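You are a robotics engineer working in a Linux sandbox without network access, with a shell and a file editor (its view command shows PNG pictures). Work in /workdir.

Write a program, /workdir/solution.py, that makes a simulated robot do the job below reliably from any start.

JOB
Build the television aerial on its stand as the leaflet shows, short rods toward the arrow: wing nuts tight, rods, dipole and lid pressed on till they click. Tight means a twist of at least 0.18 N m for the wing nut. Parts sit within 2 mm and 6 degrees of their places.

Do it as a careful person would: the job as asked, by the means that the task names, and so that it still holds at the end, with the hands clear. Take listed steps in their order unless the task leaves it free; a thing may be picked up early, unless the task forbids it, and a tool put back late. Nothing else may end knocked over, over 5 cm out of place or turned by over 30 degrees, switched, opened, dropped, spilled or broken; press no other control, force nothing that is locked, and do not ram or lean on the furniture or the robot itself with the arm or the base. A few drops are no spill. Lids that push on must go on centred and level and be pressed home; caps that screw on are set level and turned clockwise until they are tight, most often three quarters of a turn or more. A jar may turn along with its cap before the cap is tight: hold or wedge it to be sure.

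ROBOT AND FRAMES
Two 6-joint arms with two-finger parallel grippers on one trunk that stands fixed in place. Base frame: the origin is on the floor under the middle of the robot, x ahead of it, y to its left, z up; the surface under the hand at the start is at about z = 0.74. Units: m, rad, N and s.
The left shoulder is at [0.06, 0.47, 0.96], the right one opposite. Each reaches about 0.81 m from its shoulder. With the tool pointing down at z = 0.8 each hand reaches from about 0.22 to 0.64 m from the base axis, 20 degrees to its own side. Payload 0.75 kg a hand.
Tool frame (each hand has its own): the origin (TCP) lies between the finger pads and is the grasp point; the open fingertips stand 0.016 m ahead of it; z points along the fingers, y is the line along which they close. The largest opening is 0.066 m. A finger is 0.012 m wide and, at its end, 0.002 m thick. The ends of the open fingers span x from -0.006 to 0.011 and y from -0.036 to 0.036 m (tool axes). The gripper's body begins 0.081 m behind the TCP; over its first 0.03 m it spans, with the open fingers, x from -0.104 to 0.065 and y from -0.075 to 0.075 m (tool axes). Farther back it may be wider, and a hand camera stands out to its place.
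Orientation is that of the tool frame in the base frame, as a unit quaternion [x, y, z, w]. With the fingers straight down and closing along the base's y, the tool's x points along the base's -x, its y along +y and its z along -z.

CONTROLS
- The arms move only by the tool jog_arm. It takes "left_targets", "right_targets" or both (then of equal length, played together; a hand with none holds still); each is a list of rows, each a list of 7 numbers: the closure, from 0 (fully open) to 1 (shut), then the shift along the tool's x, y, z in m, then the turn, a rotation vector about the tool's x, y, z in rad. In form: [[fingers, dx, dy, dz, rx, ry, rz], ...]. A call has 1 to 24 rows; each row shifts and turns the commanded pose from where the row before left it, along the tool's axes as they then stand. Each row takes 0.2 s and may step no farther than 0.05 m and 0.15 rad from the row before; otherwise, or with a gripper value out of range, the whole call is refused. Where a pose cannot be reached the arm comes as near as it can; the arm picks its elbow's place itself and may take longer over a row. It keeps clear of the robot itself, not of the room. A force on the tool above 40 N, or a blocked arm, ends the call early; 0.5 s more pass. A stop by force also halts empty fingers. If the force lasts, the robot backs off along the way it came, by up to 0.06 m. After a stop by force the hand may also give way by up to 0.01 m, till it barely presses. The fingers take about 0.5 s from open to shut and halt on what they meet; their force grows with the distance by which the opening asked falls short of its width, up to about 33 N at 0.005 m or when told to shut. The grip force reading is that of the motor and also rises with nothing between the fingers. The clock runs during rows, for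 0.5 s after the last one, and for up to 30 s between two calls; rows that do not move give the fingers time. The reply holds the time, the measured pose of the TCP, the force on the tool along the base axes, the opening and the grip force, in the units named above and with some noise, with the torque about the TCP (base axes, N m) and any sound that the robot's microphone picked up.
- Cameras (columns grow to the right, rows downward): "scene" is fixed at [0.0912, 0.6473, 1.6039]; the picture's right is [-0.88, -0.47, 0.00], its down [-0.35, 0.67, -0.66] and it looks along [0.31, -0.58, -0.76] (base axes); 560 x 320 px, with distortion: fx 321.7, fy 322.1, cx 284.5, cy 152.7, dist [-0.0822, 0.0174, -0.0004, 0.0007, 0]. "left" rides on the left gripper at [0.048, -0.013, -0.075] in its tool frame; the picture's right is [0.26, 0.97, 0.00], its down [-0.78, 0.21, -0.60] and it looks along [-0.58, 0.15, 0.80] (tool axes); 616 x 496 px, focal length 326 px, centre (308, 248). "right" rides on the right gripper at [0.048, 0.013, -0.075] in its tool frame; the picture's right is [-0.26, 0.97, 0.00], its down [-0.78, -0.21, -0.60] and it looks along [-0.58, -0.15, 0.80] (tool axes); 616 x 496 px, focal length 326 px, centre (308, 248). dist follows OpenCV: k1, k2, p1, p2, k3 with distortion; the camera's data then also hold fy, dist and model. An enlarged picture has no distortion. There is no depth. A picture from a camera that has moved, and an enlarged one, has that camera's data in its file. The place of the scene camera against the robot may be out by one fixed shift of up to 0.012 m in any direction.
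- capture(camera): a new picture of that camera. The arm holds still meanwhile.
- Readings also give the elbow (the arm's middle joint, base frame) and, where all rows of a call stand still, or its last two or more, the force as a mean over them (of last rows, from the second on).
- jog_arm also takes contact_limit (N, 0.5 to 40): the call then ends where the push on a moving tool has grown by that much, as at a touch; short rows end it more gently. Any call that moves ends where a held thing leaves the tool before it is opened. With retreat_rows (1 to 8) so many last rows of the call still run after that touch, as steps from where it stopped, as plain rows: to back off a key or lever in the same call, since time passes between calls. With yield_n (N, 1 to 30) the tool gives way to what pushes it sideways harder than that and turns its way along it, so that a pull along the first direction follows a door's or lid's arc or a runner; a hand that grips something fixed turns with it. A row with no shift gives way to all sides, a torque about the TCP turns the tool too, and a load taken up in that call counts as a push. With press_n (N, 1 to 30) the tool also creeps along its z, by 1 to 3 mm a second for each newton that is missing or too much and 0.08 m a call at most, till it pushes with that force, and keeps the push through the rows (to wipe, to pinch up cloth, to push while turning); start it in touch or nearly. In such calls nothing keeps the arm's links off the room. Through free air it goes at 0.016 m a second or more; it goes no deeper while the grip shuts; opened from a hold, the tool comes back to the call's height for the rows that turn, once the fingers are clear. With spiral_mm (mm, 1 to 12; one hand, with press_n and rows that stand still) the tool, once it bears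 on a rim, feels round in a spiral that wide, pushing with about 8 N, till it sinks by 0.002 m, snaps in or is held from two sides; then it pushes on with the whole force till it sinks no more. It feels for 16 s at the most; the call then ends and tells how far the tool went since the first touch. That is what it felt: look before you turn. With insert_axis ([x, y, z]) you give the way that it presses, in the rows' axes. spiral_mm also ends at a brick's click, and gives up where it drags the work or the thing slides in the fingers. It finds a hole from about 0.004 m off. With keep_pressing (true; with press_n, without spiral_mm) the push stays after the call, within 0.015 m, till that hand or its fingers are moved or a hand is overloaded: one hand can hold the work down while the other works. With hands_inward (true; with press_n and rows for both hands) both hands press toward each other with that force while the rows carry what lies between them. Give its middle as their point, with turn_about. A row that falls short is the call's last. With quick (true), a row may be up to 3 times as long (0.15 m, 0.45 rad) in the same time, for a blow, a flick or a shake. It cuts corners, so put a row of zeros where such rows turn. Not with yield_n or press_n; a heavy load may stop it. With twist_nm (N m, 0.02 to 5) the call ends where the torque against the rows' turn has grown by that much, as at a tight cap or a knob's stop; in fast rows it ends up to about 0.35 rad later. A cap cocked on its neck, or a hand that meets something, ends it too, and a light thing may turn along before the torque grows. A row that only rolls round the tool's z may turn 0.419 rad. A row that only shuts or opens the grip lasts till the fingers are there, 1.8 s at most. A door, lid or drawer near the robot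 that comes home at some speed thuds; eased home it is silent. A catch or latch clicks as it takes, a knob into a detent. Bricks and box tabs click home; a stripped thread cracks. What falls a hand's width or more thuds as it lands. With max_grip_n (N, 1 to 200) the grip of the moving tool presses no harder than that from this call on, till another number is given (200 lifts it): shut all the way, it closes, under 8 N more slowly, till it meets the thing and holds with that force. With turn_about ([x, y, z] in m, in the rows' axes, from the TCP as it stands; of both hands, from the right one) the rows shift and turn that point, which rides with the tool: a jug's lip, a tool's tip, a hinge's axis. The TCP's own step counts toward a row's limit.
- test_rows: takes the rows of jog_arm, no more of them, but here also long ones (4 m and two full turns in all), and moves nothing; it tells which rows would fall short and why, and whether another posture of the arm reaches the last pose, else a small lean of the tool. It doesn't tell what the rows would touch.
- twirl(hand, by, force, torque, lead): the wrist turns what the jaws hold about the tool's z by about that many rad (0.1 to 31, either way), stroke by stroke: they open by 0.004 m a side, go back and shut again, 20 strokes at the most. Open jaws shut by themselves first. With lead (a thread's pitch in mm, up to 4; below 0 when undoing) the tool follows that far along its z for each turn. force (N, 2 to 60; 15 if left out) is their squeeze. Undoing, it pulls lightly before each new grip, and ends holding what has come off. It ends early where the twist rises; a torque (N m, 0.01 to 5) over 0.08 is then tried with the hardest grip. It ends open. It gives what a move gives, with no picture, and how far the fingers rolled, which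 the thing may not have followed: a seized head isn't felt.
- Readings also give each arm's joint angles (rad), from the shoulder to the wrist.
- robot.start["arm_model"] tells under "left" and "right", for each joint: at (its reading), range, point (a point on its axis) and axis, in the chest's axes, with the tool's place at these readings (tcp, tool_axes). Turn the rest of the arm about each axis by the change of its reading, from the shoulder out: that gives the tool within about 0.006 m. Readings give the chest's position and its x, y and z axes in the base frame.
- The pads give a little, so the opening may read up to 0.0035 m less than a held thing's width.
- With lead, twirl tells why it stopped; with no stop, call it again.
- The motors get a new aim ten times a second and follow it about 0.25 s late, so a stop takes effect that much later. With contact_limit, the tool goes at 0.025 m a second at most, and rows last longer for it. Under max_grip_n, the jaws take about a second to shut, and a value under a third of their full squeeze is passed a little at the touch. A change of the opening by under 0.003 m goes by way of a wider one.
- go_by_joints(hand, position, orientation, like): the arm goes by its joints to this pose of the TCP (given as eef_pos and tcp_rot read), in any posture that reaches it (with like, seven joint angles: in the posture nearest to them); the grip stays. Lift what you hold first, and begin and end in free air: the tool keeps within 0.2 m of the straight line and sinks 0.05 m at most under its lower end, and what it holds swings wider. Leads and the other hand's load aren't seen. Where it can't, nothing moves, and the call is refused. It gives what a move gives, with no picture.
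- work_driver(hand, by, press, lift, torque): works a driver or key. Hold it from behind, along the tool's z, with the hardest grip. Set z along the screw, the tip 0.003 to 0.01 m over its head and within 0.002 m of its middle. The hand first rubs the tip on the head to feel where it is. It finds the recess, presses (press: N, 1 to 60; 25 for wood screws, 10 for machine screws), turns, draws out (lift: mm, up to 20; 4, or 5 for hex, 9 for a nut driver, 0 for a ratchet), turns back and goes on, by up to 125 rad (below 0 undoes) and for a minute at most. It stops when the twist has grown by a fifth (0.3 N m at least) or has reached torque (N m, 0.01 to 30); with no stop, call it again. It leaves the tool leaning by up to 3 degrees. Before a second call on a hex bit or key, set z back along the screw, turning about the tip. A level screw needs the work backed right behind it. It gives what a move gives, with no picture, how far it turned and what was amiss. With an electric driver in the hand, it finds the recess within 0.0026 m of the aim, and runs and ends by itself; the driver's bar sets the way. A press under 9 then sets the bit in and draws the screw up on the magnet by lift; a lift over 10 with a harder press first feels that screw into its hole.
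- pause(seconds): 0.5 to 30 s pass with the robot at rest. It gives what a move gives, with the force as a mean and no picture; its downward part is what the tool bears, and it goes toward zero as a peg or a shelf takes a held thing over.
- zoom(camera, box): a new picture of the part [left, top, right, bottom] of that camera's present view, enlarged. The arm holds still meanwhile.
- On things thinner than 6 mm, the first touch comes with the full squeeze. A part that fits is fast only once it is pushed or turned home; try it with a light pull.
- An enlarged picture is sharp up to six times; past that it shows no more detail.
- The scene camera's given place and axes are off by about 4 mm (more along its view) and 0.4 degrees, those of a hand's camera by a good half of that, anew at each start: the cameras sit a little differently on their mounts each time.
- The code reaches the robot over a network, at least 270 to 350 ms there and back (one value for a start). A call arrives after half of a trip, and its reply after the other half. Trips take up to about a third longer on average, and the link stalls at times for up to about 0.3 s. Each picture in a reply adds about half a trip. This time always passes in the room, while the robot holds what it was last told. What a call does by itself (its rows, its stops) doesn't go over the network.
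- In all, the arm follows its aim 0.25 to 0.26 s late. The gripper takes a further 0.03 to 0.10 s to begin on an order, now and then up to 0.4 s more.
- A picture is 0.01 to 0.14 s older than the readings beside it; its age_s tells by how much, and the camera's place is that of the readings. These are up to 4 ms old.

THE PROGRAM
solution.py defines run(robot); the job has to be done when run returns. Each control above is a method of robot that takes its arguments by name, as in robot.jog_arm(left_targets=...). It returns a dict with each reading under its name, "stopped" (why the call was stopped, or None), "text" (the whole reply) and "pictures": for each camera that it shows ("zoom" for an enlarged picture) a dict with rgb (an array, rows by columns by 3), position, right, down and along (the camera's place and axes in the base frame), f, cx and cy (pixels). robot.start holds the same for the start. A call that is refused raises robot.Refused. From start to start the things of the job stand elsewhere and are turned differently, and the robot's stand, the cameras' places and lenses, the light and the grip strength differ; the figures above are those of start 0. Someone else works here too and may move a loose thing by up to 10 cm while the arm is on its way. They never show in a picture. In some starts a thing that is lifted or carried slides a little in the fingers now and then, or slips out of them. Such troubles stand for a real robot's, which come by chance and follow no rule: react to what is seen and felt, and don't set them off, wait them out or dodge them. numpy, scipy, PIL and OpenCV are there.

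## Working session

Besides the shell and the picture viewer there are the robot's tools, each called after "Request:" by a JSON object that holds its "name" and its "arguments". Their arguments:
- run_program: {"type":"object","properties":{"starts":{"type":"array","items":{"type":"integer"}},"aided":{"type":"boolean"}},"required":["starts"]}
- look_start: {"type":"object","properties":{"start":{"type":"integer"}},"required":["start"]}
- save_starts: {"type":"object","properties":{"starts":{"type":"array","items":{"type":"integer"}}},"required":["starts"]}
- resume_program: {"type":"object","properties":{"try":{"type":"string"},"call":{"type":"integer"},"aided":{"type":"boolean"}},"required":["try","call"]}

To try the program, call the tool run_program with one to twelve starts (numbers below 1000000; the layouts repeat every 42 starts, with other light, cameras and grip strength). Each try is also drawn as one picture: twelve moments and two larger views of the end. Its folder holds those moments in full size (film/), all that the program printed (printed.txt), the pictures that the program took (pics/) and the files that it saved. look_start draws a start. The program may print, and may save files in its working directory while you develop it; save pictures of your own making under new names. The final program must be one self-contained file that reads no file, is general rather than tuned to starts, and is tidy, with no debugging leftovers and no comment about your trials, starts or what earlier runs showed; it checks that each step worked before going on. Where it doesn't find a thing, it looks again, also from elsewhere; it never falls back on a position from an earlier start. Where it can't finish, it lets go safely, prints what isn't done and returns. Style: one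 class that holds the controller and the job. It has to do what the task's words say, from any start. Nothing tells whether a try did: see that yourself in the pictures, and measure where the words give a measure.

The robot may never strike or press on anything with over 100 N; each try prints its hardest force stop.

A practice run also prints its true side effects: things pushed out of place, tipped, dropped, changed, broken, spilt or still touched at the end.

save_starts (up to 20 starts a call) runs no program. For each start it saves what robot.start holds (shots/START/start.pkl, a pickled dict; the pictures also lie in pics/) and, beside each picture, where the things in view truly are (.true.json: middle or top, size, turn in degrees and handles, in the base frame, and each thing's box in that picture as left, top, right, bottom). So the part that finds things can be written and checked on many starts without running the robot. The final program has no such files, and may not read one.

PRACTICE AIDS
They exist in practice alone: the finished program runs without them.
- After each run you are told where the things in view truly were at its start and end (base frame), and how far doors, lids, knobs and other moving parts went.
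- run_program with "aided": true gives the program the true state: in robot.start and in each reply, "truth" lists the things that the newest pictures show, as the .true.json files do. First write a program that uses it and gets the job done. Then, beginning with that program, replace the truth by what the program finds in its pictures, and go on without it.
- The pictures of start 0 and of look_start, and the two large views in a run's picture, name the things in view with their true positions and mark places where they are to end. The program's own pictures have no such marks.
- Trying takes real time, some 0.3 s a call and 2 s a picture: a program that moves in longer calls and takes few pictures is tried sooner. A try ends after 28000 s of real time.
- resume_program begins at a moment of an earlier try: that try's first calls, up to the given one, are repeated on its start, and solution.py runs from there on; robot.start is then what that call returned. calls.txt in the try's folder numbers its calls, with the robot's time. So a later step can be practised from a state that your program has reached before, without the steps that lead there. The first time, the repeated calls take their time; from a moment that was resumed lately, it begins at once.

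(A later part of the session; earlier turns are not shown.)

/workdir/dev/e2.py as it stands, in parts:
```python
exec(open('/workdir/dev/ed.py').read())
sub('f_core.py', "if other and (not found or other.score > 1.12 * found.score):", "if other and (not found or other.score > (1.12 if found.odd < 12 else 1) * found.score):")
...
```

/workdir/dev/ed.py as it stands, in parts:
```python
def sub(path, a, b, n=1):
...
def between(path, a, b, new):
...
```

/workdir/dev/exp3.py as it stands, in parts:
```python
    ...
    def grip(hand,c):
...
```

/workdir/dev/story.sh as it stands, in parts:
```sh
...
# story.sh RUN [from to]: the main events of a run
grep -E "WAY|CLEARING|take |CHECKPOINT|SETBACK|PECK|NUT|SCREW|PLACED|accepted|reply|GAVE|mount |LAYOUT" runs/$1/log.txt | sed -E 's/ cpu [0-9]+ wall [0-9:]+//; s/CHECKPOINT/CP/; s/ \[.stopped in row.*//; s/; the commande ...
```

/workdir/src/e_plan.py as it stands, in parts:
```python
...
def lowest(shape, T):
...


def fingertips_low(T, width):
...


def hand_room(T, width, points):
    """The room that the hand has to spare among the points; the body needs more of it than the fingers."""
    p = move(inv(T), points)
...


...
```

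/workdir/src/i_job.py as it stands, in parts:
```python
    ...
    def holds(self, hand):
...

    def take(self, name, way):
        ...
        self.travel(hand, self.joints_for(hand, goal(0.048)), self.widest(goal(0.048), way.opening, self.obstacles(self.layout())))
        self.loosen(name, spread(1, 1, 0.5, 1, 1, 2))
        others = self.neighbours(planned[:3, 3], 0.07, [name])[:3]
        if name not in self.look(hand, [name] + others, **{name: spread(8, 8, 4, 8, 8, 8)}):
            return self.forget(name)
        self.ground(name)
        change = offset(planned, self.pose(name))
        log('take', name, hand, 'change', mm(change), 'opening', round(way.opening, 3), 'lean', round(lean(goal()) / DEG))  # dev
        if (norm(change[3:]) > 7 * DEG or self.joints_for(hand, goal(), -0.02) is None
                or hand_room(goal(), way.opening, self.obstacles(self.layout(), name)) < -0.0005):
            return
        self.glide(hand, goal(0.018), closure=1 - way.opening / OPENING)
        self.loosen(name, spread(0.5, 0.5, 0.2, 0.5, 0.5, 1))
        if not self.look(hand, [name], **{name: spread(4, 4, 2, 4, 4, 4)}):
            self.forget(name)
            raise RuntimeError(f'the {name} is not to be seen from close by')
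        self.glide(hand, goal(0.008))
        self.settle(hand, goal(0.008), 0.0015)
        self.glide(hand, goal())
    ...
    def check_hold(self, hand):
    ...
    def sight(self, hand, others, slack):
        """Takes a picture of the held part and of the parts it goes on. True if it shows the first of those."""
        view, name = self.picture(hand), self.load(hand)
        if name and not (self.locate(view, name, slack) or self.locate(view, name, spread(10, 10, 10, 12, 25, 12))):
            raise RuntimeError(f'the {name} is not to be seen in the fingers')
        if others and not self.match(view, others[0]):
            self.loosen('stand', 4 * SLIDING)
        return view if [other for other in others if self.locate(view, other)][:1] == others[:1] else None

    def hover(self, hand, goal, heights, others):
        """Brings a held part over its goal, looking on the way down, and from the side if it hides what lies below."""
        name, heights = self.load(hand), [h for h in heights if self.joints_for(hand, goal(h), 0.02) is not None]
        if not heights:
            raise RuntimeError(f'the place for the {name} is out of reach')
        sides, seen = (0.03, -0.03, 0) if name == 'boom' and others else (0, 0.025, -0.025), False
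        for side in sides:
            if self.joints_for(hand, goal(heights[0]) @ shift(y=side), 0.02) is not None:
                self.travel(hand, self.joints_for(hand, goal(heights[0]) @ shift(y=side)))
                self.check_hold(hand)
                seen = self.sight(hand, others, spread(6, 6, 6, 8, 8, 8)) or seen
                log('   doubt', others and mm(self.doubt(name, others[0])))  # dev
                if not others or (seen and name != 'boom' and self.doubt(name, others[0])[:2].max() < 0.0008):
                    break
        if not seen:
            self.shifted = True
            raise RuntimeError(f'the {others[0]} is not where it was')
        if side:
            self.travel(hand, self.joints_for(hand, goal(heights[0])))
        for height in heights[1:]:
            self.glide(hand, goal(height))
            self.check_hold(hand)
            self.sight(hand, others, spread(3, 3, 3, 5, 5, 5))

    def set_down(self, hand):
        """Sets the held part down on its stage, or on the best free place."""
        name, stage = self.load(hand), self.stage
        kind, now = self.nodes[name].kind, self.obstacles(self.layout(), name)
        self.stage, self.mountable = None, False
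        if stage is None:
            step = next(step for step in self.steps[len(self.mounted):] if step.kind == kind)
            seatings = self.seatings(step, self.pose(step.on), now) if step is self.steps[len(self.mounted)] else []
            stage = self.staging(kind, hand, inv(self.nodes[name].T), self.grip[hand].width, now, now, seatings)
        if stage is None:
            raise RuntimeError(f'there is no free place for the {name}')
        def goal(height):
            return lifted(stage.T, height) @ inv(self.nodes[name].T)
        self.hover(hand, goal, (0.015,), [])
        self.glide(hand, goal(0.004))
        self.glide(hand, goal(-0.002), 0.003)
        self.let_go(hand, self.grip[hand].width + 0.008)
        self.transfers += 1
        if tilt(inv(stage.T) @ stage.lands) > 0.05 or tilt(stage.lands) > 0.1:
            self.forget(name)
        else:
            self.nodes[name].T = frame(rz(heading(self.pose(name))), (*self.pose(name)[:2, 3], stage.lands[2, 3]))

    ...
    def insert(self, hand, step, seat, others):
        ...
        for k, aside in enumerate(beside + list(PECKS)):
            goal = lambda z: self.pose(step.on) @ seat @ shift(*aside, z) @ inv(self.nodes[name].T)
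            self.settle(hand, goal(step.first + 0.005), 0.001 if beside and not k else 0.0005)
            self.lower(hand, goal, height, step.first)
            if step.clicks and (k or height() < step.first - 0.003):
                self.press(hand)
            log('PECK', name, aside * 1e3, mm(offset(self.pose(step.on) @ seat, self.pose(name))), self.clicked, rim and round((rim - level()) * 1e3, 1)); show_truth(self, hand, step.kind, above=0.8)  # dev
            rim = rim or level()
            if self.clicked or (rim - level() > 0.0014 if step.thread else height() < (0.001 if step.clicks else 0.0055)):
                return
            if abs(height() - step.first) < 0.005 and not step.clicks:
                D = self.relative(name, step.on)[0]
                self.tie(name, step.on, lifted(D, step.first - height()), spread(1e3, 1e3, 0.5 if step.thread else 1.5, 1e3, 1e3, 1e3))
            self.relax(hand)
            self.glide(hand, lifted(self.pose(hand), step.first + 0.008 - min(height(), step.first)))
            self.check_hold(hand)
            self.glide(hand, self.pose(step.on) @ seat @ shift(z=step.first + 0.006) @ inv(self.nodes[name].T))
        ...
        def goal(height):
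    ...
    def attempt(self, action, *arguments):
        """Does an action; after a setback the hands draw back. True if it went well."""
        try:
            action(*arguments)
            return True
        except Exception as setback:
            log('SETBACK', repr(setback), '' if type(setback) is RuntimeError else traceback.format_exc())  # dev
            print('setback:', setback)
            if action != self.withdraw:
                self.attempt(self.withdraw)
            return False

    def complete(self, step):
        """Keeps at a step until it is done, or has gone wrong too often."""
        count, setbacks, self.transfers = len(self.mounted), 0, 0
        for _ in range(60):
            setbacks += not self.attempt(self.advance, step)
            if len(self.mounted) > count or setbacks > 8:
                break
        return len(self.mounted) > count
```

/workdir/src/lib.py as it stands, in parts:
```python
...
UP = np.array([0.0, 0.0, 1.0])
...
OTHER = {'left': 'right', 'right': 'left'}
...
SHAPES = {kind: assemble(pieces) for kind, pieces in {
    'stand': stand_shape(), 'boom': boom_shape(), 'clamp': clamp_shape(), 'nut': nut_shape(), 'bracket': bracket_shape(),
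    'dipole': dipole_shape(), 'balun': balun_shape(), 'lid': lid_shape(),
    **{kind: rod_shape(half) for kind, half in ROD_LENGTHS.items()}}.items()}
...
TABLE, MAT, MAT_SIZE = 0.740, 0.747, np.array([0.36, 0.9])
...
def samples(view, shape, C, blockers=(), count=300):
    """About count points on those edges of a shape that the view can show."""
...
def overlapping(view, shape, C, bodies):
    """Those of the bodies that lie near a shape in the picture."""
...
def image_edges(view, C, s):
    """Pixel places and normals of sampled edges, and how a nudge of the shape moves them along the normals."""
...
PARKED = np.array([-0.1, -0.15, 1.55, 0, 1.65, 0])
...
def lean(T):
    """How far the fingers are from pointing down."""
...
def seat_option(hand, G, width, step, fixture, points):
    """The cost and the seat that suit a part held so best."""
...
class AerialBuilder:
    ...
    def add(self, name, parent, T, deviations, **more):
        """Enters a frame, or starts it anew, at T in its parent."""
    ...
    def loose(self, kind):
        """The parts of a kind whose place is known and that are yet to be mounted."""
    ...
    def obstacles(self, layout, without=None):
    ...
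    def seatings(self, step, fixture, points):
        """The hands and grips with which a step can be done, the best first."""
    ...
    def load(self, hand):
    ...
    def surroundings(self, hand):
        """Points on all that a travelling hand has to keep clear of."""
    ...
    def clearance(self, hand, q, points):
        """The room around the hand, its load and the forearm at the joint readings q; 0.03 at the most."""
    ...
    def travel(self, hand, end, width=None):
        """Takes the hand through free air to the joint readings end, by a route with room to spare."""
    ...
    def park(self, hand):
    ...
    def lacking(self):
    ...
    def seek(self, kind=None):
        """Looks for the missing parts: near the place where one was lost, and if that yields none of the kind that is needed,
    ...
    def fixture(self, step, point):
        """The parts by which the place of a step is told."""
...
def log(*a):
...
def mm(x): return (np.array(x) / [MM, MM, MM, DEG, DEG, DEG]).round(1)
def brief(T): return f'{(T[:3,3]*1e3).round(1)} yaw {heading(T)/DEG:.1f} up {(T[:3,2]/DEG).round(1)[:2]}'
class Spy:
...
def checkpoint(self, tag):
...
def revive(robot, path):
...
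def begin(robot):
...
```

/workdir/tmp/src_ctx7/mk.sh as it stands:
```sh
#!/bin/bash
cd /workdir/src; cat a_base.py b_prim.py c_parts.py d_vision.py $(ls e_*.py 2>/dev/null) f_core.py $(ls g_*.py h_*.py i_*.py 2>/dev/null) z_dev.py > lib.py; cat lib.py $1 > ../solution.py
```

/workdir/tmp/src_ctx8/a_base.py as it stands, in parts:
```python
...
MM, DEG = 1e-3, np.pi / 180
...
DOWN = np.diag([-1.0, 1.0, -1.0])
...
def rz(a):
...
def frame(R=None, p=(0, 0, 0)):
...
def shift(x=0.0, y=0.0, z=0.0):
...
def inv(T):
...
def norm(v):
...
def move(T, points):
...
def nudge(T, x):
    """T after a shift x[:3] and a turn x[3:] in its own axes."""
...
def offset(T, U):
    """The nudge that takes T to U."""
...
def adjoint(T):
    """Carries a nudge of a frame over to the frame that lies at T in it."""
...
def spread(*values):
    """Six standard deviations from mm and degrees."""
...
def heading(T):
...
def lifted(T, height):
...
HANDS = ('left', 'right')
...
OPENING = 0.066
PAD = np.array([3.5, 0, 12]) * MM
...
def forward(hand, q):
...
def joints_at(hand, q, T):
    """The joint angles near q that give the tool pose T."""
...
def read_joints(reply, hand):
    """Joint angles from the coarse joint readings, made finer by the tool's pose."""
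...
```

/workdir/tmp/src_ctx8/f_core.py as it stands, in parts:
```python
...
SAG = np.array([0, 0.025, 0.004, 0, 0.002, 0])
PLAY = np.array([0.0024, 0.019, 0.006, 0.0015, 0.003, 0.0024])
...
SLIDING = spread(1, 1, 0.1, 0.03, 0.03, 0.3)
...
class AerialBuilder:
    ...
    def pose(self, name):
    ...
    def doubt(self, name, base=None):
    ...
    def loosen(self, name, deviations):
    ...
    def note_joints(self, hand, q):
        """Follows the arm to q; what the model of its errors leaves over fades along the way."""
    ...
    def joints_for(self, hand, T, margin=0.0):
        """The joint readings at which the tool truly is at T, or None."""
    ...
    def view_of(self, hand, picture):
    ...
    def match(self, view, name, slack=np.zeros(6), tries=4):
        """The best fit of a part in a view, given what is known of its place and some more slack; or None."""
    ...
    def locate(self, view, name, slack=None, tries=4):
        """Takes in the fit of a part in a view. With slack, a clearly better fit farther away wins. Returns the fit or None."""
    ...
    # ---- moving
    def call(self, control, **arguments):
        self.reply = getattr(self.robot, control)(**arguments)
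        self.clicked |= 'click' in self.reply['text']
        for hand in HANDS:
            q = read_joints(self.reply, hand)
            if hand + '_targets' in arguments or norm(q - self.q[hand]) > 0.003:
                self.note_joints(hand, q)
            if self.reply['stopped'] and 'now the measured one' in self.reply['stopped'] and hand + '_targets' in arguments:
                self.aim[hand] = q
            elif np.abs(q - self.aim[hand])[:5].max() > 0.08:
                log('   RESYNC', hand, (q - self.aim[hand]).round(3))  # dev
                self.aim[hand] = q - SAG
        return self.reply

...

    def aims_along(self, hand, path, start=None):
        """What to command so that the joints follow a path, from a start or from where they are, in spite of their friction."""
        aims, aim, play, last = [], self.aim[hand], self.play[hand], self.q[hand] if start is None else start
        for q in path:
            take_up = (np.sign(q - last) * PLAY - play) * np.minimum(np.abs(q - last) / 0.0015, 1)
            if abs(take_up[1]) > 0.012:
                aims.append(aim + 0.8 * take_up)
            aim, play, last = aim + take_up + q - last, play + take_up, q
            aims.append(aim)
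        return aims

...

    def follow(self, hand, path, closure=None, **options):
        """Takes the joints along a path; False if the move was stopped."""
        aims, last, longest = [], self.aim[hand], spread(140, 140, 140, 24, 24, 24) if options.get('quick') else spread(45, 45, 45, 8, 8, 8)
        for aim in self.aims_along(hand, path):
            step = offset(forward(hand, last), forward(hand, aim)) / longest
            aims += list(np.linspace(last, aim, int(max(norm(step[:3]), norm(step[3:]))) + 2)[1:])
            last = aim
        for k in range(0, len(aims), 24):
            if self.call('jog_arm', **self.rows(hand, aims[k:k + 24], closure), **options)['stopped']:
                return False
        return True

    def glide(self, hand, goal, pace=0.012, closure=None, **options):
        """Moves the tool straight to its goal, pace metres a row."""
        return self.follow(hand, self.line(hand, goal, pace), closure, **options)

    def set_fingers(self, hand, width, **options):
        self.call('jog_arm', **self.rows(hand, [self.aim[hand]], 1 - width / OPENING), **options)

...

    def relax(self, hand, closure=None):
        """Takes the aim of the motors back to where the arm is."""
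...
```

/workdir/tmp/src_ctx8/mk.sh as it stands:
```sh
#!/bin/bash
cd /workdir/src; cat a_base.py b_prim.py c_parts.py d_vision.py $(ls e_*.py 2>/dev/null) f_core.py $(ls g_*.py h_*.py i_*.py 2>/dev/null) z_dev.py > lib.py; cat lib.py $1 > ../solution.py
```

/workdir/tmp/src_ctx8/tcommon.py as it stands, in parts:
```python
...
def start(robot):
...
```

```bash
cd /workdir; cat dev/ed.py; grep -n "self.rows\|self.call\|self.command" src/[f-i]*.py | cut -c1-170; grep CHECKPOINT runs/033_start3/log.txt | tail -4; grep -h RESYNC runs/03[23]*/log.txt | head
```

```text
def sub(path, a, b, n=1):
    path='/workdir/src/'+path if '/' not in path else path
    s=open(path).read(); assert s.count(a)==n, (path, a, s.count(a)); open(path,'w').write(s.replace(a,b))
def between(path, a, b, new):
    path='/workdir/src/'+path if '/' not in path else path
    s=open(path).read(); i=s.index(a); j=s.index(b,i) if b else len(s); open(path,'w').write(s[:i]+new+s[j:])
src/f_core.py:221:            self.command(hand, joints_at(hand, np.array(q), T))
src/f_core.py:263:            if self.call('jog_arm', **self.rows(hand, aims[k:k + 24], closure), **options)['stopped']:
src/f_core.py:272:        self.call('jog_arm', **self.rows(hand, [self.aim[hand]], 1 - width / OPENING), **options)
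src/f_core.py:303:        return self.call('jog_arm', **self.rows(hand, [aim + pressure / 2, aim + pressure]))
src/f_core.py:307:        self.call('jog_arm', **self.rows(hand, [(self.aim[hand] + self.q[hand] - SAG) / 2, self.q[hand] - SAG], closure))
src/i_job.py:143:        return self.call('jog_arm', **self.rows(hand, aims, 1 - width / OPENING), quick=True, **options)['stopped']
[310] CHECKPOINT set nut 1 t 641.9 cpu 127 wall 00:22:46
[367] CHECKPOINT hover nut 3 t 797.2 cpu 168 wall 00:26:22
[439] CHECKPOINT set nut 3 t 874.7 cpu 173 wall 00:28:36
[482] CHECKPOINT done nut 3 t 983.5 cpu 178 wall 00:31:05
```

```bash
cd /workdir; cp -r src tmp/src_ctx9; cat > tmp/e1.py <<'EOF'
exec(open('/workdir/dev/ed.py').read())
between('f_core.py', "    def call(self, control, **arguments):", "    def aims_along", '''    def jog(self, hand, aims, closure=None, **options):
        """Sets the fingers and takes the commanded joints through the given ones. Returns why that was stopped, if it was."""
        if closure is not None:
            self.closure[hand] = float(np.clip(closure, 0, 1))
        stops, last, longest = [], self.aim[hand], spread(140, 140, 140, 24, 24, 24) if options.get('quick') else spread(45, 45, 45, 8, 8, 8)
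        for aim in aims:
            step = offset(forward(hand, last), forward(hand, aim)) / longest
            stops += list(np.linspace(last, aim, int(max(norm(step[:3]), norm(step[3:]))) + 2)[1:])
            last = aim
        for k in range(0, len(stops), 24):
            rows, aim, play, T = [], self.aim[hand], self.play[hand], forward(hand, self.aim[hand])
            for q in stops[k:k + 24]:
                step = offset(T, forward(hand, q)).round(4)
                rows.append([self.closure[hand], *step.tolist()])
                T = nudge(T, step)
                q = joints_at(hand, q, T)
                aim, play = q, np.clip(play + q - aim, -PLAY, PLAY)
            reply = self.robot.jog_arm(**{hand + '_targets': rows}, **options)
            self.aim[hand], self.play[hand] = aim, play
            stopped = self.note_reply(hand, reply)
            if stopped:
                return stopped
        return None

    def note_reply(self, moved, reply):
        """Takes in the readings after a hand has moved. Returns why it was stopped, if it was."""
        self.reply, stopped = reply, reply['stopped']
        self.clicked |= 'click' in reply['text']
        for hand in HANDS:
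            q = read_joints(reply, hand)
            if hand == moved or norm(q - self.q[hand]) > 0.003:
                self.note_joints(hand, q)
        if stopped and 'now the measured one' in stopped:
            self.aim[moved] = self.q[moved].copy()
        elif np.abs(self.q[moved] - self.aim[moved])[:5].max() > 0.08:
            log('   RESYNC', moved, (self.q[moved] - self.aim[moved]).round(3))  # dev
            self.aim[moved], stopped = self.q[moved] - SAG, stopped or 'the arm has not followed'
        return stopped

''')
between('f_core.py', "    def follow(self, hand, path", "    def glide", '''    def follow(self, hand, path, closure=None, **options):
        """Takes the joints along a path; False if the move was stopped."""
        return not self.jog(hand, self.aims_along(hand, path), closure, **options)

''')
sub('f_core.py', '''    def set_fingers(self, hand, width, **options):
        self.call('jog_arm', **self.rows(hand, [self.aim[hand]], 1 - width / OPENING), **options)''', '''    def set_fingers(self, hand, width):
        self.jog(hand, [self.aim[hand]], 1 - width / OPENING)''')
sub('f_core.py', "return self.call('jog_arm', **self.rows(hand, [aim + pressure / 2, aim + pressure]))", "self.jog(hand, [aim + pressure / 2, aim + pressure])")
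sub('f_core.py', '''    def relax(self, hand, closure=None):''', '''    def relax(self, hand):''')
sub('f_core.py', "self.call('jog_arm', **self.rows(hand, [(self.aim[hand] + self.q[hand] - SAG) / 2, self.q[hand] - SAG], closure))", "self.jog(hand, [(self.aim[hand] + self.q[hand] - SAG) / 2, self.q[hand] - SAG])")
sub('i_job.py', "return self.call('jog_arm', **self.rows(hand, aims, 1 - width / OPENING), quick=True, **options)['stopped']", "return self.jog(hand, aims, 1 - width / OPENING, quick=True, **options)")
sub('f_core.py', '''        """What to command so that the joints follow a path, from a start or from where they are, in spite of their friction."""''',
 '''        """What to command so that the joints follow a path, from a start or from where they are, in spite of the play
        that friction leaves them."""''')

# take
sub('i_job.py', '''        if (norm(change[3:]) > 7 * DEG or self.joints_for(hand, goal(), -0.02) is None
                or hand_room(goal(), way.opening, self.obstacles(self.layout(), name)) < -0.0005):
            return''', '''        if (norm(change[3:]) > 15 * DEG or self.joints_for(hand, goal(), -0.02) is None
                or fingertips_low(goal(), way.opening) < max(lowest(SHAPES[self.nodes[name].kind], self.pose(name)), TABLE) - 0.0015
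                or hand_room(goal(), way.opening, self.obstacles(self.layout(), name)) < -0.0005):
            return''')

# sight and hover
between('i_job.py', "        if others and not self.match(view, others[0]):", "    def set_down", '''        if others and not self.match(view, others[0]) and self.foresight(view, self.pose(hand), others) < 0.001:
            self.loosen('stand', 4 * SLIDING)
        return view if [other for other in others if self.locate(view, other)][:1] == others[:1] else None

    def foresight(self, view, T, others):
        """How far the place below the fingers would be left in doubt by a view like this one with the tool at T."""
        hand, layout, below = view.hand, self.layout(), shift(*move(T, PAD)[:2], self.pose(others[0])[2, 3])
        eye, H = inv(T @ self.nodes[hand + ' camera'].T), np.diag(1 / spread(3, 3, 3, 1, 1, 1) ** 2)
        places = {name: eye @ (T @ self.nodes[name].T if name == self.load(hand) else U) for name, (_, U) in layout.items()}
        for name in others:
            shape, C = SHAPES[layout[name][0]], places[name]
            bodies = view.fingers + [(SHAPES[layout[other][0]], U) for other, U in places.items() if other != name]
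            s = samples(view, shape, C, overlapping(view, shape, C, bodies), 110)
            if len(s.p) >= 10:
                J = image_edges(view, C, s)[2] @ adjoint(inv(below) @ layout[name][1])
                H += J.T @ (J * (0.2 * s.w)[:, None])
        return math.sqrt(np.diag(np.linalg.inv(H))[:2].max())

    def vantages(self, hand, T, others):
        """Poses of the tool near T from which to look past the held part at those below, the best first."""
        if not others:
            return [T]
        if self.load(hand) == 'boom':
            return [T @ shift(y=y) for y in (0.03, -0.03, 0) if self.joints_for(hand, T @ shift(y=y), 0.02) is not None]
        view, points, options = self.view_of(hand, self.robot.start['pictures'][hand]), self.surroundings(hand), []
        for x, y, z in itertools.product((0, 0.03, -0.03), (0, 0.03, -0.03), (0, 0.025)):
            U = lifted(T, z) @ frame(T[:3, :3].T) @ shift(*rz(heading(T @ frame(DOWN))) @ [x, y, 0]) @ frame(T[:3, :3])
            q = self.joints_for(hand, U, 0.02)
            if q is not None and (not (x or y or z) or self.clearance(hand, q, points) > 0.008):
                options.append((self.foresight(view, U, others) + 0.006 * norm([x, y, z]), U))
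        log('   vantages', [(round(c * 1e3, 2), (1e3 * (U - T)[:3, 3]).round().tolist()) for c, U in sorted(options, key=lambda o: o[0])[:4]], 'plain', round(options[0][0] * 1e3, 2))  # dev
        return [U for _, U in sorted(options, key=lambda option: option[0])[:3]]

    def hover(self, hand, goal, heights, others):
        """Brings a held part over its goal, looking on the way down, and from the side if it hides what lies below."""
        name, heights, seen = self.load(hand), [h for h in heights if self.joints_for(hand, goal(h), 0.02) is not None], False
        if not heights:
            raise RuntimeError(f'the place for the {name} is out of reach')
        for T in self.vantages(hand, goal(heights[0]), others):
            self.travel(hand, self.joints_for(hand, T))
            self.check_hold(hand)
            seen = self.sight(hand, others, spread(6, 6, 6, 8, 8, 8)) or seen
            log('   doubt', others and mm(self.doubt(name, others[0])))  # dev
            if not others or (seen and name != 'boom' and self.seat_doubt(name, others[0]) < 0.0008):
                break
        if not seen:
            self.shifted = True
            raise RuntimeError(f'the {others[0]} is not where it was')
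        if norm((goal(heights[0]) - self.pose(hand))[:3, 3]) > 0.012:
            self.travel(hand, self.joints_for(hand, goal(heights[0])))
        for height in heights[1:]:
            self.glide(hand, goal(height))
            self.check_hold(hand)
            self.sight(hand, others, spread(3, 3, 3, 5, 5, 5))

''')
sub('i_job.py', "self.seat_doubt(name, others[0]) < 0.0008", "self.doubt(name, others[0])[:2].max() < 0.0008")
sub('i_job.py', "U = lifted(T, z) @ frame(T[:3, :3].T) @ shift(*rz(heading(T @ frame(DOWN))) @ [x, y, 0]) @ frame(T[:3, :3])", "U = shift(*rz(heading(T @ frame(DOWN))) @ [x, y, z]) @ T")
sub('i_job.py', "(rim - level() > 0.0014 if step.thread else height() < (0.001 if step.clicks else 0.0055))",
   "(rim - level() > 0.0022 if step.thread else height() < (0.001 if step.clicks else min(step.first / 2, 0.0055)))")
EOF
python tmp/e1.py; grep -n "^def heading" -A2 src/a_base.py; ls runs/033_start3/state runs/033_start5/state runs/032_start6/state
```

```text
101:def heading(T):
102-    return math.atan2(T[1, 0] - T[0, 1], T[0, 0] + T[1, 1])
103-
runs/032_start6/state:
0052_survey.pkl
0086_hover boom.pkl
0100_done boom.pkl

runs/033_start3/state:
0034_survey.pkl
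0071_hover boom.pkl
0086_set boom.pkl
0089_done boom.pkl
0103_hover clamp.pkl
0141_set clamp.pkl
0144_done clamp.pkl
0158_hover nut 2.pkl
0180_set nut 2.pkl
0249_done nut 2.pkl
0286_hover nut 1.pkl
0310_set nut 1.pkl
0367_hover nut 3.pkl
0439_set nut 3.pkl
0482_done nut 3.pkl

runs/033_start5/state:
0043_survey.pkl
0117_hover boom.pkl
0141_set boom.pkl
0144_done boom.pkl
0330_hover clamp.pkl
0343_set clamp.pkl
```

```bash
cd /workdir; ./src/mk.sh t12.py; cat > dev/p5.py <<'EOF'
import sys, os
os.chdir('/workdir/tmp')
exec(open('/workdir/src/lib.py').read())
def log(*a): print(*a)
class R: Refused=Exception; start=None
b=revive(R, '/workdir/runs/033_start3/state/0482_done nut 3.pkl')
print(b.mounted)
while len(b.mounted)<len(b.steps):
    step=b.steps[len(b.mounted)]; t0=time.process_time()
    name=(b.loose(step.kind) or [None])[0]
    pts=b.obstacles(b.layout(),name)
    s=b.seatings(step,b.pose(step.on),pts)[0]; hand=s.hand
    b.add(name,hand,inv(s.grip.G),spread(1,1,1,1,1,1)); b.reply=dict(b.reply); b.reply[hand+'_gripper_width']=s.grip.width; b.closure[hand]=1
    cost,seat=seat_option(hand,s.grip.G,s.grip.width,step,b.pose(step.on),pts)
    others=b.fixture(step,(b.pose(step.on)@seat)[:3,3])
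    T=lifted(b.pose(step.on)@seat,step.first+0.025)@s.grip.G
    b.q[OTHER[hand]]=PARKED
    print(name,hand,round(cost,1),'lean',round(lean(T)/DEG),others)
    b.vantages(hand,T,others); print('   cpu',round(time.process_time()-t0,1))
    b.add(name,step.on,seat,spread(1,1,1,1,1,1)); b.mounted.append(name)
EOF
OMP_NUM_THREADS=1 python dev/p5.py 2>&1 | cut -c1-200
```

```text
['boom', 'clamp', 'nut 2', 'nut 3']
bracket left 0.0 lean 0 ['boom']
   vantages [(0.72, [30.0, 30.0, 0.0]), (0.75, [-30.0, 0.0, 0.0]), (0.77, [30.0, 30.0, 25.0]), (0.84, [-30.0, 30.0, 0.0])] plain 2.88
   cpu 0.6
nut 1 left 0.0 lean 0 ['boom', 'bracket']
   vantages [(0.36, [0.0, 0.0, 0.0]), (0.37, [28.0, -10.0, 0.0]), (0.46, [28.0, -10.0, 25.0]), (0.52, [-10.0, -28.0, 0.0])] plain 0.36
   cpu 1.1
dipole left 0.1 lean 8 ['boom']
   vantages [(0.71, [0.0, 30.0, 0.0]), (0.71, [30.0, -30.0, 0.0]), (0.76, [-0.0, -30.0, 0.0]), (0.79, [-30.0, -30.0, 0.0])] plain 3.0
   cpu 0.5
balun left 0.0 lean 0 ['dipole', 'boom']
   vantages [(0.17, [0.0, 0.0, 0.0]), (0.3, [0.0, 0.0, 25.0]), (0.31, [-30.0, 0.0, 0.0]), (0.35, [-0.0, -30.0, 0.0])] plain 0.17
   cpu 0.8
lid left 0.0 lean 0 ['dipole', 'balun', 'boom']
   vantages [(0.21, [0.0, 0.0, 0.0]), (0.33, [-30.0, 0.0, 0.0]), (0.35, [-0.0, -30.0, 0.0]), (0.35, [30.0, -0.0, 0.0])] plain 0.21
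   cpu 0.7
reflector 1 left 0.2 lean 15 ['bracket', 'boom', 'nut 1']
   vantages [(0.16, [0.0, 0.0, 0.0]), (0.37, [0.0, 0.0, 25.0]), (0.37, [-30.0, 0.0, 25.0]), (0.44, [0.0, 30.0, 0.0])] plain 0.16
   cpu 1.0
reflector 2 left 0.0 lean 0 ['bracket', 'reflector 1', 'boom', 'nut 1']
   vantages [(0.14, [0.0, 0.0, 0.0]), (0.32, [0.0, 0.0, 25.0]), (0.32, [0.0, 30.0, 0.0]), (0.39, [0.0, 30.0, 25.0])] plain 0.14
   cpu 1.1
reflector 3 left 0.0 lean 0 ['bracket', 'reflector 2', 'lid', 'reflector 1']
   vantages [(0.19, [0.0, 0.0, 0.0]), (0.36, [0.0, 0.0, 25.0]), (0.36, [-0.0, -30.0, 0.0]), (0.4, [0.0, 30.0, 0.0])] plain 0.19
   cpu 1.5
red 1 left 0.1 lean 8 ['boom', 'stand', 'clamp', 'lid']
   vantages [(0.13, [0.0, 0.0, 0.0]), (0.3, [0.0, 0.0, 25.0]), (0.35, [30.0, -0.0, 0.0]), (0.38, [-0.0, -30.0, 25.0])] plain 0.13
   cpu 1.3
red 2 right 0.3 lean 16 ['boom', 'stand', 'clamp', 'nut 2']
   vantages [(0.15, [0.0, 0.0, 0.0]), (0.3, [-30.0, 0.0, 0.0]), (0.32, [0.0, 0.0, 25.0]), (0.37, [-0.0, -30.0, 0.0])] plain 0.15
   cpu 1.4
yellow 1 right 0.1 lean 0 ['boom', 'red 2']
   vantages [(0.21, [0.0, 0.0, 0.0]), (0.36, [0.0, 0.0, 25.0]), (0.38, [-30.0, 0.0, 0.0]), (0.41, [-0.0, -30.0, 0.0])] plain 0.21
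   cpu 1.2
yellow 2 right 0.0 lean 0 ['boom', 'yellow 1']
   vantages [(0.21, [0.0, 0.0, 0.0]), (0.32, [30.0, -0.0, 0.0]), (0.37, [0.0, 0.0, 25.0]), (0.38, [-0.0, -30.0, 0.0])] plain 0.21
   cpu 1.1
green 1 right 0.0 lean 0 ['boom', 'yellow 2']
   vantages [(0.21, [0.0, 0.0, 0.0]), (0.31, [30.0, -0.0, 0.0]), (0.37, [0.0, 0.0, 25.0]), (0.38, [-0.0, -30.0, 0.0])] plain 0.21
   cpu 1.0
green 2 right 0.0 lean 0 ['boom', 'green 1']
   vantages [(0.27, [0.0, 0.0, 0.0]), (0.43, [30.0, -0.0, 0.0]), (0.44, [0.0, 30.0, 0.0]), (0.47, [0.0, 0.0, 25.0])] plain 0.27
   cpu 1.0
```

```bash
cd /workdir; cat >> src/i_job.py <<'EOF'

    def prepare(self):
        """Finds the parts. Of the two nuts on the clamp, the one that is nearer to the robot's middle comes first."""
        self.seek()
        if not self.loose('stand'):
            raise RuntimeError('the stand is not to be found')
        boom = self.pose('stand') @ self.steps[0].seats[0]
        self.steps[2:4] = sorted(self.steps[2:4], key=lambda step: abs((boom @ step.seats[0])[1, 3]))

    def retire(self, hand):
        """Sets down what the hand still holds and takes it clear of the work."""
        if self.load(hand) and self.holds(hand):
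            self.set_down(hand)
        self.park(hand)

    def build(self):
        """Does the steps in their order, and tells what is left undone."""
        if any(self.attempt(self.prepare) for _ in range(3)):
            all(map(self.complete, self.steps))
        for hand in HANDS:
            any(self.attempt(self.retire, hand) for _ in range(3))
        left = [step.kind for step in self.steps[len(self.mounted):]]
        print('not done: ' + ', '.join(left) if left else 'the aerial is built')
EOF
cat > src/t12.py <<'EOF'
def run(robot):
    b = begin(robot); Spy.limit = LIMIT
    try:
        if not b.layout():
            b.attempt(b.prepare); log('LAYOUT', b.lacking(), *[f'\n    {n} {brief(T)}' for n, (k, T) in b.layout().items()]); b.checkpoint('survey')
        while len(b.mounted) < min(len(b.steps), UPTO):
            step = b.steps[len(b.mounted)]
            if not b.complete(step):
                log('GAVE UP', step.kind); print('GAVE UP', step.kind); b.placed = None
                if step.kind == 'boom': break
                for hand in HANDS: any(b.attempt(b.retire, hand) for _ in range(2))
                b.steps = b.steps[:len(b.mounted)] + [s for s in b.steps[len(b.mounted) + 1:] if s.on != step.kind]
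        for hand in HANDS: b.attempt(b.retire, hand)
        print('mounted', len(b.mounted), 't', b.reply['time_s'])
    except BaseException:
        log(traceback.format_exc()); print(traceback.format_exc()[-100:], len(b.mounted))
LIMIT, UPTO = 2200, 99
EOF
python - <<'EOF'
exec(open('/workdir/dev/ed.py').read())
sub('i_job.py', "            print('setback:', setback)\n", "")
sub('i_job.py', "setbacks > 8", "setbacks > 3")
EOF
bash dev/s1all.sh 2>&1 | tail -40 | cut -c1-200; ./src/mk.sh t12.py
```

```text
0 57s found 18 doubt [2.  2.6] err 5.1 max 7.6 ['nut [0.391, 0.447] t90: d272 y31 t0'] ['nut 3'] [-35.   1.]
1 51s found 18 doubt [2.1 2.5] err 2.3 max 3.1 ['reflector [0.44, 0.486] t90: d115 y2 t0', 'yellow [0.631, -0.347] t0: d6 y0 t16'] ['reflector 3'] [-35.  -0.]
2 39s found 19 doubt [1.7 1.8] err 2.8 max 6.0 [] [] [-34.   1.]
6 38s found 19 doubt [2.2 2.5] err 3.0 max 8.8 [] [] [-35.   1.]
7 54s found 17 doubt [2.5 2.2] err 10.1 max 14.1 ['nut [0.542, 0.537] t90: d109 y76 t0', 'reflector [0.599, 0.207] t0: d220 y83 t1'] ['reflector 3', 'nut 3'] [-33. -14.]
9 48s found 18 doubt [2.9 2.2] err 4.7 max 11.5 ['green [0.627, -0.269] t180: d7 y0 t2'] ['green 2'] [-34.   0.]
10 59s found 17 doubt [2.1 2. ] err 4.6 max 10.1 ['nut [0.286, 0.152] t42: d329 y82 t1', 'nut [0.276, 0.06] t90: d362 y11 t1'] ['nut 2', 'nut 3'] [-35.   0.]
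12 65s found 15 doubt [2.2 2.4] err 7.0 max 11.0 ['boom [0.285, 0.062] t0: d9000 y90 t0', 'dipole [0.355, -0.08] t0: d9000 y0 t0', 'reflector [0.481, 0.523] t0: d53 y3 t0', 'red [0.34, -0.261] t0: d19
13 37s found 19 doubt [2.1 2.7] err 4.0 max 6.9 [] [] [-35.   1.]
14 37s found 19 doubt [2.  2.4] err 3.5 max 5.7 ['green [0.299, -0.46] t0: d6 y2 t20'] [] [-34.   0.]
16 42s found 19 doubt [2.1 2. ] err 3.2 max 13.8 [] [] [-35.   0.]
19 41s found 18 doubt [2.1 2.1] err 4.4 max 6.0 ['clamp [0.295, 0.205] t20: d9000 y81 t0', 'reflector [0.562, 0.511] t0: d5 y3 t11'] ['clamp'] [-35.   0.]
```

Request:
{"name": "run_program", "arguments": {"starts": [2,3,4,6,8,11,13,16], "aided": true}}

```text
start 2: the program ran to its end; ended at 2202 s after 1044 calls; force stops 0; side effects: uhf dipole is still touched; picture: runs/035_start2/film.png
truly, at the start (base frame, m): aerial stand middle [0.46, 0.115, 0.803], turned -90.0 degrees; aerial boom middle [0.285, 0.113, 0.761], turned -90.0 degrees; boom clamp middle [0.337, 0.207, 0.753], turned -95.0 degrees; reflector bracket middle [0.355, 0.33, 0.793], turned -90.0 degrees; balun board middle [0.585, 0.104, 0.757], turned -14.0 degrees; wing nut middle [0.542, 0.171, 0.756], turned -105.0 degrees; wing nut middle [0.588, 0.338, 0.756], turned 28.0 degrees; wing nut middle [0.416, 0.372, 0.756], turned 33.0 degrees; folded dipole middle [0.355, -0.03, 0.761], turned 0.0 degrees; dipole lid middle [0.578, -0.057, 0.759], turned -175.0 degrees; reflector rod middle [0.406, 0.58, 0.751], turned -90.0 degrees; reflector rod middle [0.466, 0.525, 0.758], turned 96.0 degrees; reflector rod middle [0.445, 0.441, 0.758], turned -90.0 degrees; long director rod middle [0.34, -0.211, 0.758], turned -90.0 degrees;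 long director rod middle [0.614, -0.214, 0.751], turned -3.0 degrees; medium director rod middle [0.36, -0.251, 0.758], turned -94.0 degrees
truly, at the end (base frame, m): aerial stand middle [0.464, 0.117, 0.803], turned -91.0 degrees; aerial boom middle [0.463, 0.114, 0.846], turned -91.0 degrees; reflector bracket middle [0.468, 0.347, 0.884], turned -91.0 degrees; wing nut middle [0.468, 0.392, 0.86], turned 114.0 degrees; folded dipole middle [0.466, 0.252, 0.854], turned 89.0 degrees; dipole lid middle [0.525, -0.281, 0.759], turned -60.0 degrees; reflector rod middle [0.406, 0.58, 0.751], turned -90.0 degrees; reflector rod middle [0.467, 0.525, 0.758], turned 96.0 degrees; reflector rod middle [0.446, 0.441, 0.758], turned -90.0 degrees; long director rod middle [0.34, -0.211, 0.758], turned -90.0 degrees; long director rod middle [0.614, -0.214, 0.751], turned -3.0 degrees; medium director rod middle [0.36, -0.251, 0.758], turned -94.0 degrees; medium director rod middle [0.516, -0.405, 0.751], turned 130.0 degrees; short director rod middle [0.464, -0.181, 0.758], turned -4.0 degrees; short director rod middle [0.398, -0.371, 0.751], turned -148.0 degrees; job board middle [0.426, 0.115, 0.743], turned -90.0 degrees
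imit')
                                       ^^^^^^^^^^^^^^^^^^^^^^^^^^^^^^
SystemExit: time limit
 6

start 3: the simulator could not run this start; take another

start 4: the program ran to its end; ended at 2202 s after 1046 calls; force stops 1, the hardest at 40 N; side effects: uhf dipole is still touched; picture: runs/035_start4/film.png
truly, at the start (base frame, m): aerial stand middle [0.51, 0.065, 0.803], turned -90.0 degrees; aerial boom middle [0.335, 0.063, 0.761], turned -90.0 degrees; boom clamp middle [0.597, 0.108, 0.753], turned -81.0 degrees; reflector bracket middle [0.405, 0.28, 0.793], turned -90.0 degrees; balun board middle [0.494, -0.489, 0.75], turned 91.0 degrees; wing nut middle [0.429, 0.092, 0.756], turned -143.0 degrees; wing nut middle [0.636, 0.25, 0.756], turned 37.0 degrees; folded dipole middle [0.405, -0.08, 0.761], turned 0.0 degrees; dipole lid middle [0.615, -0.047, 0.759], turned -155.0 degrees; reflector rod middle [0.495, 0.485, 0.758], turned -90.0 degrees; reflector rod middle [0.495, 0.438, 0.758], turned -90.0 degrees; reflector rod middle [0.427, 0.535, 0.751], turned 91.0 degrees; long director rod middle [0.39, -0.261, 0.758], turned -90.0 degrees; long director rod middle [0.644, -0.373, 0.758], turned -41.0 degrees; medium director rod middle [0.482, -0.306, 0.758], turned 81.0 degrees; medium director rod middle [0.371, -0.469, 0.751], turned 86.0 degrees
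truly, at the end (base frame, m): aerial stand middle [0.508, 0.069, 0.803], turned -90.0 degrees; aerial boom middle [0.508, 0.065, 0.846], turned -91.0 degrees; reflector bracket middle [0.51, 0.298, 0.884], turned -90.0 degrees; balun board middle [0.494, -0.489, 0.75], turned 91.0 degrees; wing nut middle [0.51, 0.343, 0.86], turned -61.0 degrees; folded dipole middle [0.509, 0.203, 0.852], turned 90.0 degrees; dipole lid middle [0.476, -0.215, 0.759], turned -91.0 degrees; reflector rod middle [0.495, 0.485, 0.758], turned -90.0 degrees; reflector rod middle [0.495, 0.438, 0.758], turned -90.0 degrees; reflector rod middle [0.427, 0.535, 0.751], turned 91.0 degrees; long director rod middle [0.39, -0.261, 0.758], turned -90.0 degrees; long director rod middle [0.644, -0.373, 0.758], turned -41.0 degrees; medium director rod middle [0.482, -0.306, 0.758], turned 81.0 degrees; medium director rod middle [0.371, -0.469, 0.751], turned 86.0 degrees; short director rod middle [0.704, -0.218, 0.751], turned -142.0 degrees; short director rod middle [0.375, -0.355, 0.758], turned -90.0 degrees
imit')
                                       ^^^^^^^^^^^^^^^^^^^^^^^^^^^^^^
SystemExit: time limit
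 6

start 6: the simulator could not run this start; take another

start 8: the simulator could not run this start; take another

start 11: the program ran to its end; ended at 2204 s after 698 calls; force stops 0; side effects: none; picture: runs/035_start11/film.png
truly, at the start (base frame, m): aerial stand middle [0.46, 0.115, 0.803], turned -90.0 degrees; aerial boom middle [0.285, 0.113, 0.761], turned -90.0 degrees; boom clamp middle [0.355, 0.19, 0.753], turned -90.0 degrees; reflector bracket middle [0.355, 0.331, 0.793], turned -90.0 degrees; balun board middle [0.558, 0.077, 0.757], turned -159.0 degrees; wing nut middle [0.543, 0.23, 0.756], turned 159.0 degrees; wing nut middle [0.494, 0.32, 0.756], turned -62.0 degrees; wing nut middle [0.54, 0.123, 0.756], turned 173.0 degrees; folded dipole middle [0.355, -0.03, 0.761], turned 0.0 degrees; dipole lid middle [0.549, -0.07, 0.759], turned 41.0 degrees; reflector rod middle [0.418, 0.553, 0.758], turned -75.0 degrees; reflector rod middle [0.445, 0.488, 0.758], turned -90.0 degrees; reflector rod middle [0.445, 0.441, 0.758], turned -90.0 degrees; long director rod middle [0.34, -0.211, 0.758], turned -90.0 degrees; long director rod middle [0.505, -0.334, 0.756], turned 33.0 degrees; medium director rod middle [0.34, -0.258, 0.758], turned -90.0 degrees
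truly, at the end (base frame, m): aerial stand middle [0.457, 0.112, 0.803], turned -89.0 degrees; aerial boom middle [0.458, 0.109, 0.846], turned -89.0 degrees; boom clamp middle [0.458, 0.121, 0.844], turned -88.0 degrees; reflector bracket middle [0.453, 0.341, 0.884], turned -89.0 degrees; balun board middle [0.576, 0.362, 0.757], turned -89.0 degrees; wing nut middle [0.458, 0.097, 0.859], turned -168.0 degrees; wing nut middle [0.457, 0.147, 0.859], turned 43.0 degrees; wing nut middle [0.451, 0.387, 0.86], turned -81.0 degrees; folded dipole middle [0.355, -0.03, 0.761], turned 0.0 degrees; dipole lid middle [0.552, -0.282, 0.759], turned 30.0 degrees; reflector rod middle [0.418, 0.553, 0.758], turned -75.0 degrees; reflector rod middle [0.445, 0.488, 0.758], turned -90.0 degrees; reflector rod middle [0.445, 0.441, 0.758], turned -90.0 degrees; long director rod middle [0.505, -0.334, 0.756], turned 33.0 degrees; medium director rod middle [0.342, -0.359, 0.751], turned -108.0 degrees; short director rod middle [0.548, -0.178, 0.758], turned 103.0 degrees
imit')
                                       ^^^^^^^^^^^^^^^^^^^^^^^^^^^^^^
SystemExit: time limit
 5

start 13: the program ran to its end; ended at 1926 s after 813 calls; force stops 0; side effects: none; picture: runs/035_start13/film.png
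truly, at the start (base frame, m): aerial stand middle [0.452, 0.124, 0.803], turned -90.0 degrees; aerial boom middle [0.277, 0.122, 0.761], turned -90.0 degrees; boom clamp middle [0.549, 0.013, 0.753], turned -28.0 degrees; reflector bracket middle [0.348, 0.34, 0.793], turned -90.0 degrees; balun board middle [0.56, 0.083, 0.757], turned -46.0 degrees; wing nut middle [0.481, 0.584, 0.751], turned -103.0 degrees; wing nut middle [0.498, 0.341, 0.756], turned 8.0 degrees; wing nut middle [0.539, 0.167, 0.756], turned -92.0 degrees; folded dipole middle [0.347, -0.021, 0.761], turned 0.0 degrees; dipole lid middle [0.595, -0.266, 0.759], turned 140.0 degrees; reflector rod middle [0.438, 0.544, 0.758], turned -90.0 degrees; reflector rod middle [0.438, 0.497, 0.758], turned -90.0 degrees; reflector rod middle [0.566, 0.441, 0.758], turned 94.0 degrees; long director rod middle [0.438, -0.433, 0.751], turned -26.0 degrees; long director rod middle [0.47, -0.232, 0.758], turned 154.0 degrees; medium director rod middle [0.331, -0.249, 0.758], turned -90.0 degrees
truly, at the end (base frame, m): aerial stand middle [0.45, 0.123, 0.803], turned -91.0 degrees; aerial boom middle [0.451, 0.121, 0.846], turned -91.0 degrees; boom clamp middle [0.451, 0.132, 0.844], turned 89.0 degrees; reflector bracket middle [0.456, 0.353, 0.884], turned -91.0 degrees; balun board middle [0.56, 0.082, 0.757], turned -46.0 degrees; wing nut middle [0.45, 0.108, 0.859], turned -53.0 degrees; wing nut middle [0.451, 0.158, 0.859], turned 87.0 degrees; wing nut middle [0.457, 0.398, 0.86], turned 140.0 degrees; folded dipole middle [0.301, 0.297, 0.761], turned -179.0 degrees; dipole lid middle [0.595, -0.267, 0.759], turned 140.0 degrees; reflector rod middle [0.456, 0.333, 0.901], turned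 -91.0 degrees; reflector rod middle [0.455, 0.309, 0.935], turned -91.0 degrees; reflector rod middle [0.456, 0.357, 0.866], turned 89.0 degrees; long director rod middle [0.452, 0.201, 0.851], turned -91.0 degrees; long director rod middle [0.47, -0.233, 0.758], turned 154.0 degrees; medium director rod middle [0.447, -0.047, 0.85], turned -91.0 degrees
GAVE UP dipole
GAVE UP red
mounted 14 t 1926.2

start 16: the program ran to its end; ended at 2204 s after 956 calls; force stops 0; side effects: none; picture: runs/035_start16/film.png
truly, at the start (base frame, m): aerial stand middle [0.51, -0.085, 0.803], turned -90.0 degrees; aerial boom middle [0.335, -0.087, 0.761], turned -90.0 degrees; boom clamp middle [0.61, 0.043, 0.753], turned 157.0 degrees; reflector bracket middle [0.405, 0.13, 0.793], turned -90.0 degrees; wing nut middle [0.667, 0.176, 0.749], turned -92.0 degrees; wing nut middle [0.381, 0.376, 0.749], turned 14.0 degrees; wing nut middle [0.526, 0.384, 0.749], turned -36.0 degrees; folded dipole middle [0.405, -0.23, 0.761], turned 0.0 degrees; dipole lid middle [0.503, -0.356, 0.759], turned 9.0 degrees; reflector rod middle [0.495, 0.335, 0.758], turned -90.0 degrees; reflector rod middle [0.495, 0.288, 0.758], turned -90.0 degrees; reflector rod middle [0.444, 0.251, 0.758], turned 93.0 degrees; long director rod middle [0.5, -0.654, 0.751], turned 46.0 degrees; long director rod middle [0.665, -0.474, 0.756], turned 68.0 degrees; medium director rod middle [0.453, -0.458, 0.758], turned -88.0 degrees; medium director rod middle [0.661, -0.327, 0.756], turned -96.0 degrees
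truly, at the end (base frame, m): aerial stand middle [0.518, -0.078, 0.803], turned -94.0 degrees; aerial boom middle [0.517, -0.081, 0.846], turned -94.0 degrees; boom clamp middle [0.518, -0.067, 0.844], turned -94.0 degrees; reflector bracket middle [0.533, 0.151, 0.884], turned -94.0 degrees; balun board middle [0.329, -0.432, 0.757], turned 180.0 degrees; wing nut middle [0.536, 0.196, 0.86], turned 64.0 degrees; wing nut middle [0.517, -0.093, 0.859], turned -44.0 degrees; wing nut middle [0.52, -0.043, 0.859], turned -110.0 degrees; folded dipole middle [0.509, 0.055, 0.848], turned 84.0 degrees; dipole lid middle [0.406, -0.036, 0.759], turned 0.0 degrees; reflector rod middle [0.496, 0.336, 0.758], turned -90.0 degrees; reflector rod middle [0.496, 0.289, 0.758], turned -90.0 degrees; reflector rod middle [0.445, 0.252, 0.758], turned 93.0 degrees; long director rod middle [0.5, -0.654, 0.751], turned 46.0 degrees; long director rod middle [0.667, -0.472, 0.756], turned 67.0 degrees; medium director rod middle [0.453, -0.457, 0.758], turned -88.0 degrees
imit')
                                       ^^^^^^^^^^^^^^^^^^^^^^^^^^^^^^
SystemExit: time limit
 6
```

```bash
cd /workdir; for s in 13 2; do echo == $s; grep -E "CHECKPOINT (done|survey)|SETBACK|GAVE" runs/035_start$s/log.txt | sed -E 's/CHECKPOINT//' | cut -c1-130; done
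```

```text
== 13
[34]  survey t 120.1 cpu 53 wall 01:45:11
[89]  done boom t 229.9 cpu 81 wall 01:48:02
[121]  done clamp t 287.6 cpu 95 wall 01:49:31
[202]  done nut 3 t 465.3 cpu 115 wall 01:52:47
[279]  done nut 2 t 639.9 cpu 142 wall 01:56:31
[312]  done bracket t 710.9 cpu 168 wall 01:58:23
[418]  done nut 1 t 921.3 cpu 189 wall 02:03:41
[429] SETBACK RuntimeError('no free way for the hand') 
[429] SETBACK RuntimeError('no free way for the hand') 
[429] SETBACK RuntimeError('no free way for the hand') 
[429] SETBACK RuntimeError('no free way for the hand') 
[429] GAVE UP dipole
[477]  done reflector 1 t 1056.5 cpu 225 wall 02:06:52
[513]  done reflector 3 t 1108.0 cpu 232 wall 02:08:04
[549]  done reflector 2 t 1175.4 cpu 339 wall 02:25:16
[607]  done red 1 t 1350.2 cpu 365 wall 02:29:47
[607] SETBACK ValueError('max() iterable argument is empty') Traceback (most recent call last):
[607] SETBACK ValueError('max() iterable argument is empty') Traceback (most recent call last):
[607] SETBACK ValueError('max() iterable argument is empty') Traceback (most recent call last):
[607] SETBACK ValueError('max() iterable argument is empty') Traceback (most recent call last):
[607] GAVE UP red
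[649]  done yellow 1 t 1497.4 cpu 466 wall 02:34:53
[732]  done yellow 2 t 1684.1 cpu 478 wall 02:40:45
[773]  done green 1 t 1822.2 cpu 530 wall 02:50:19
[811]  done green 2 t 1913.0 cpu 538 wall 02:52:46
== 2
[30]  survey t 78.4 cpu 54 wall 01:44:14
[86]  done boom t 226.4 cpu 88 wall 01:47:50
[152]  done clamp t 330.7 cpu 114 wall 01:50:33
[235]  done nut 3 t 508.8 cpu 130 wall 01:53:55
[315]  done nut 2 t 709.1 cpu 180 wall 01:58:37
[349]  done bracket t 774.0 cpu 198 wall 02:00:11
[481]  done nut 1 t 1011.3 cpu 222 wall 02:06:14
[712] SETBACK RuntimeError('the dipole does not go on') 
[949] SETBACK RuntimeError('the dipole does not go on') 
```

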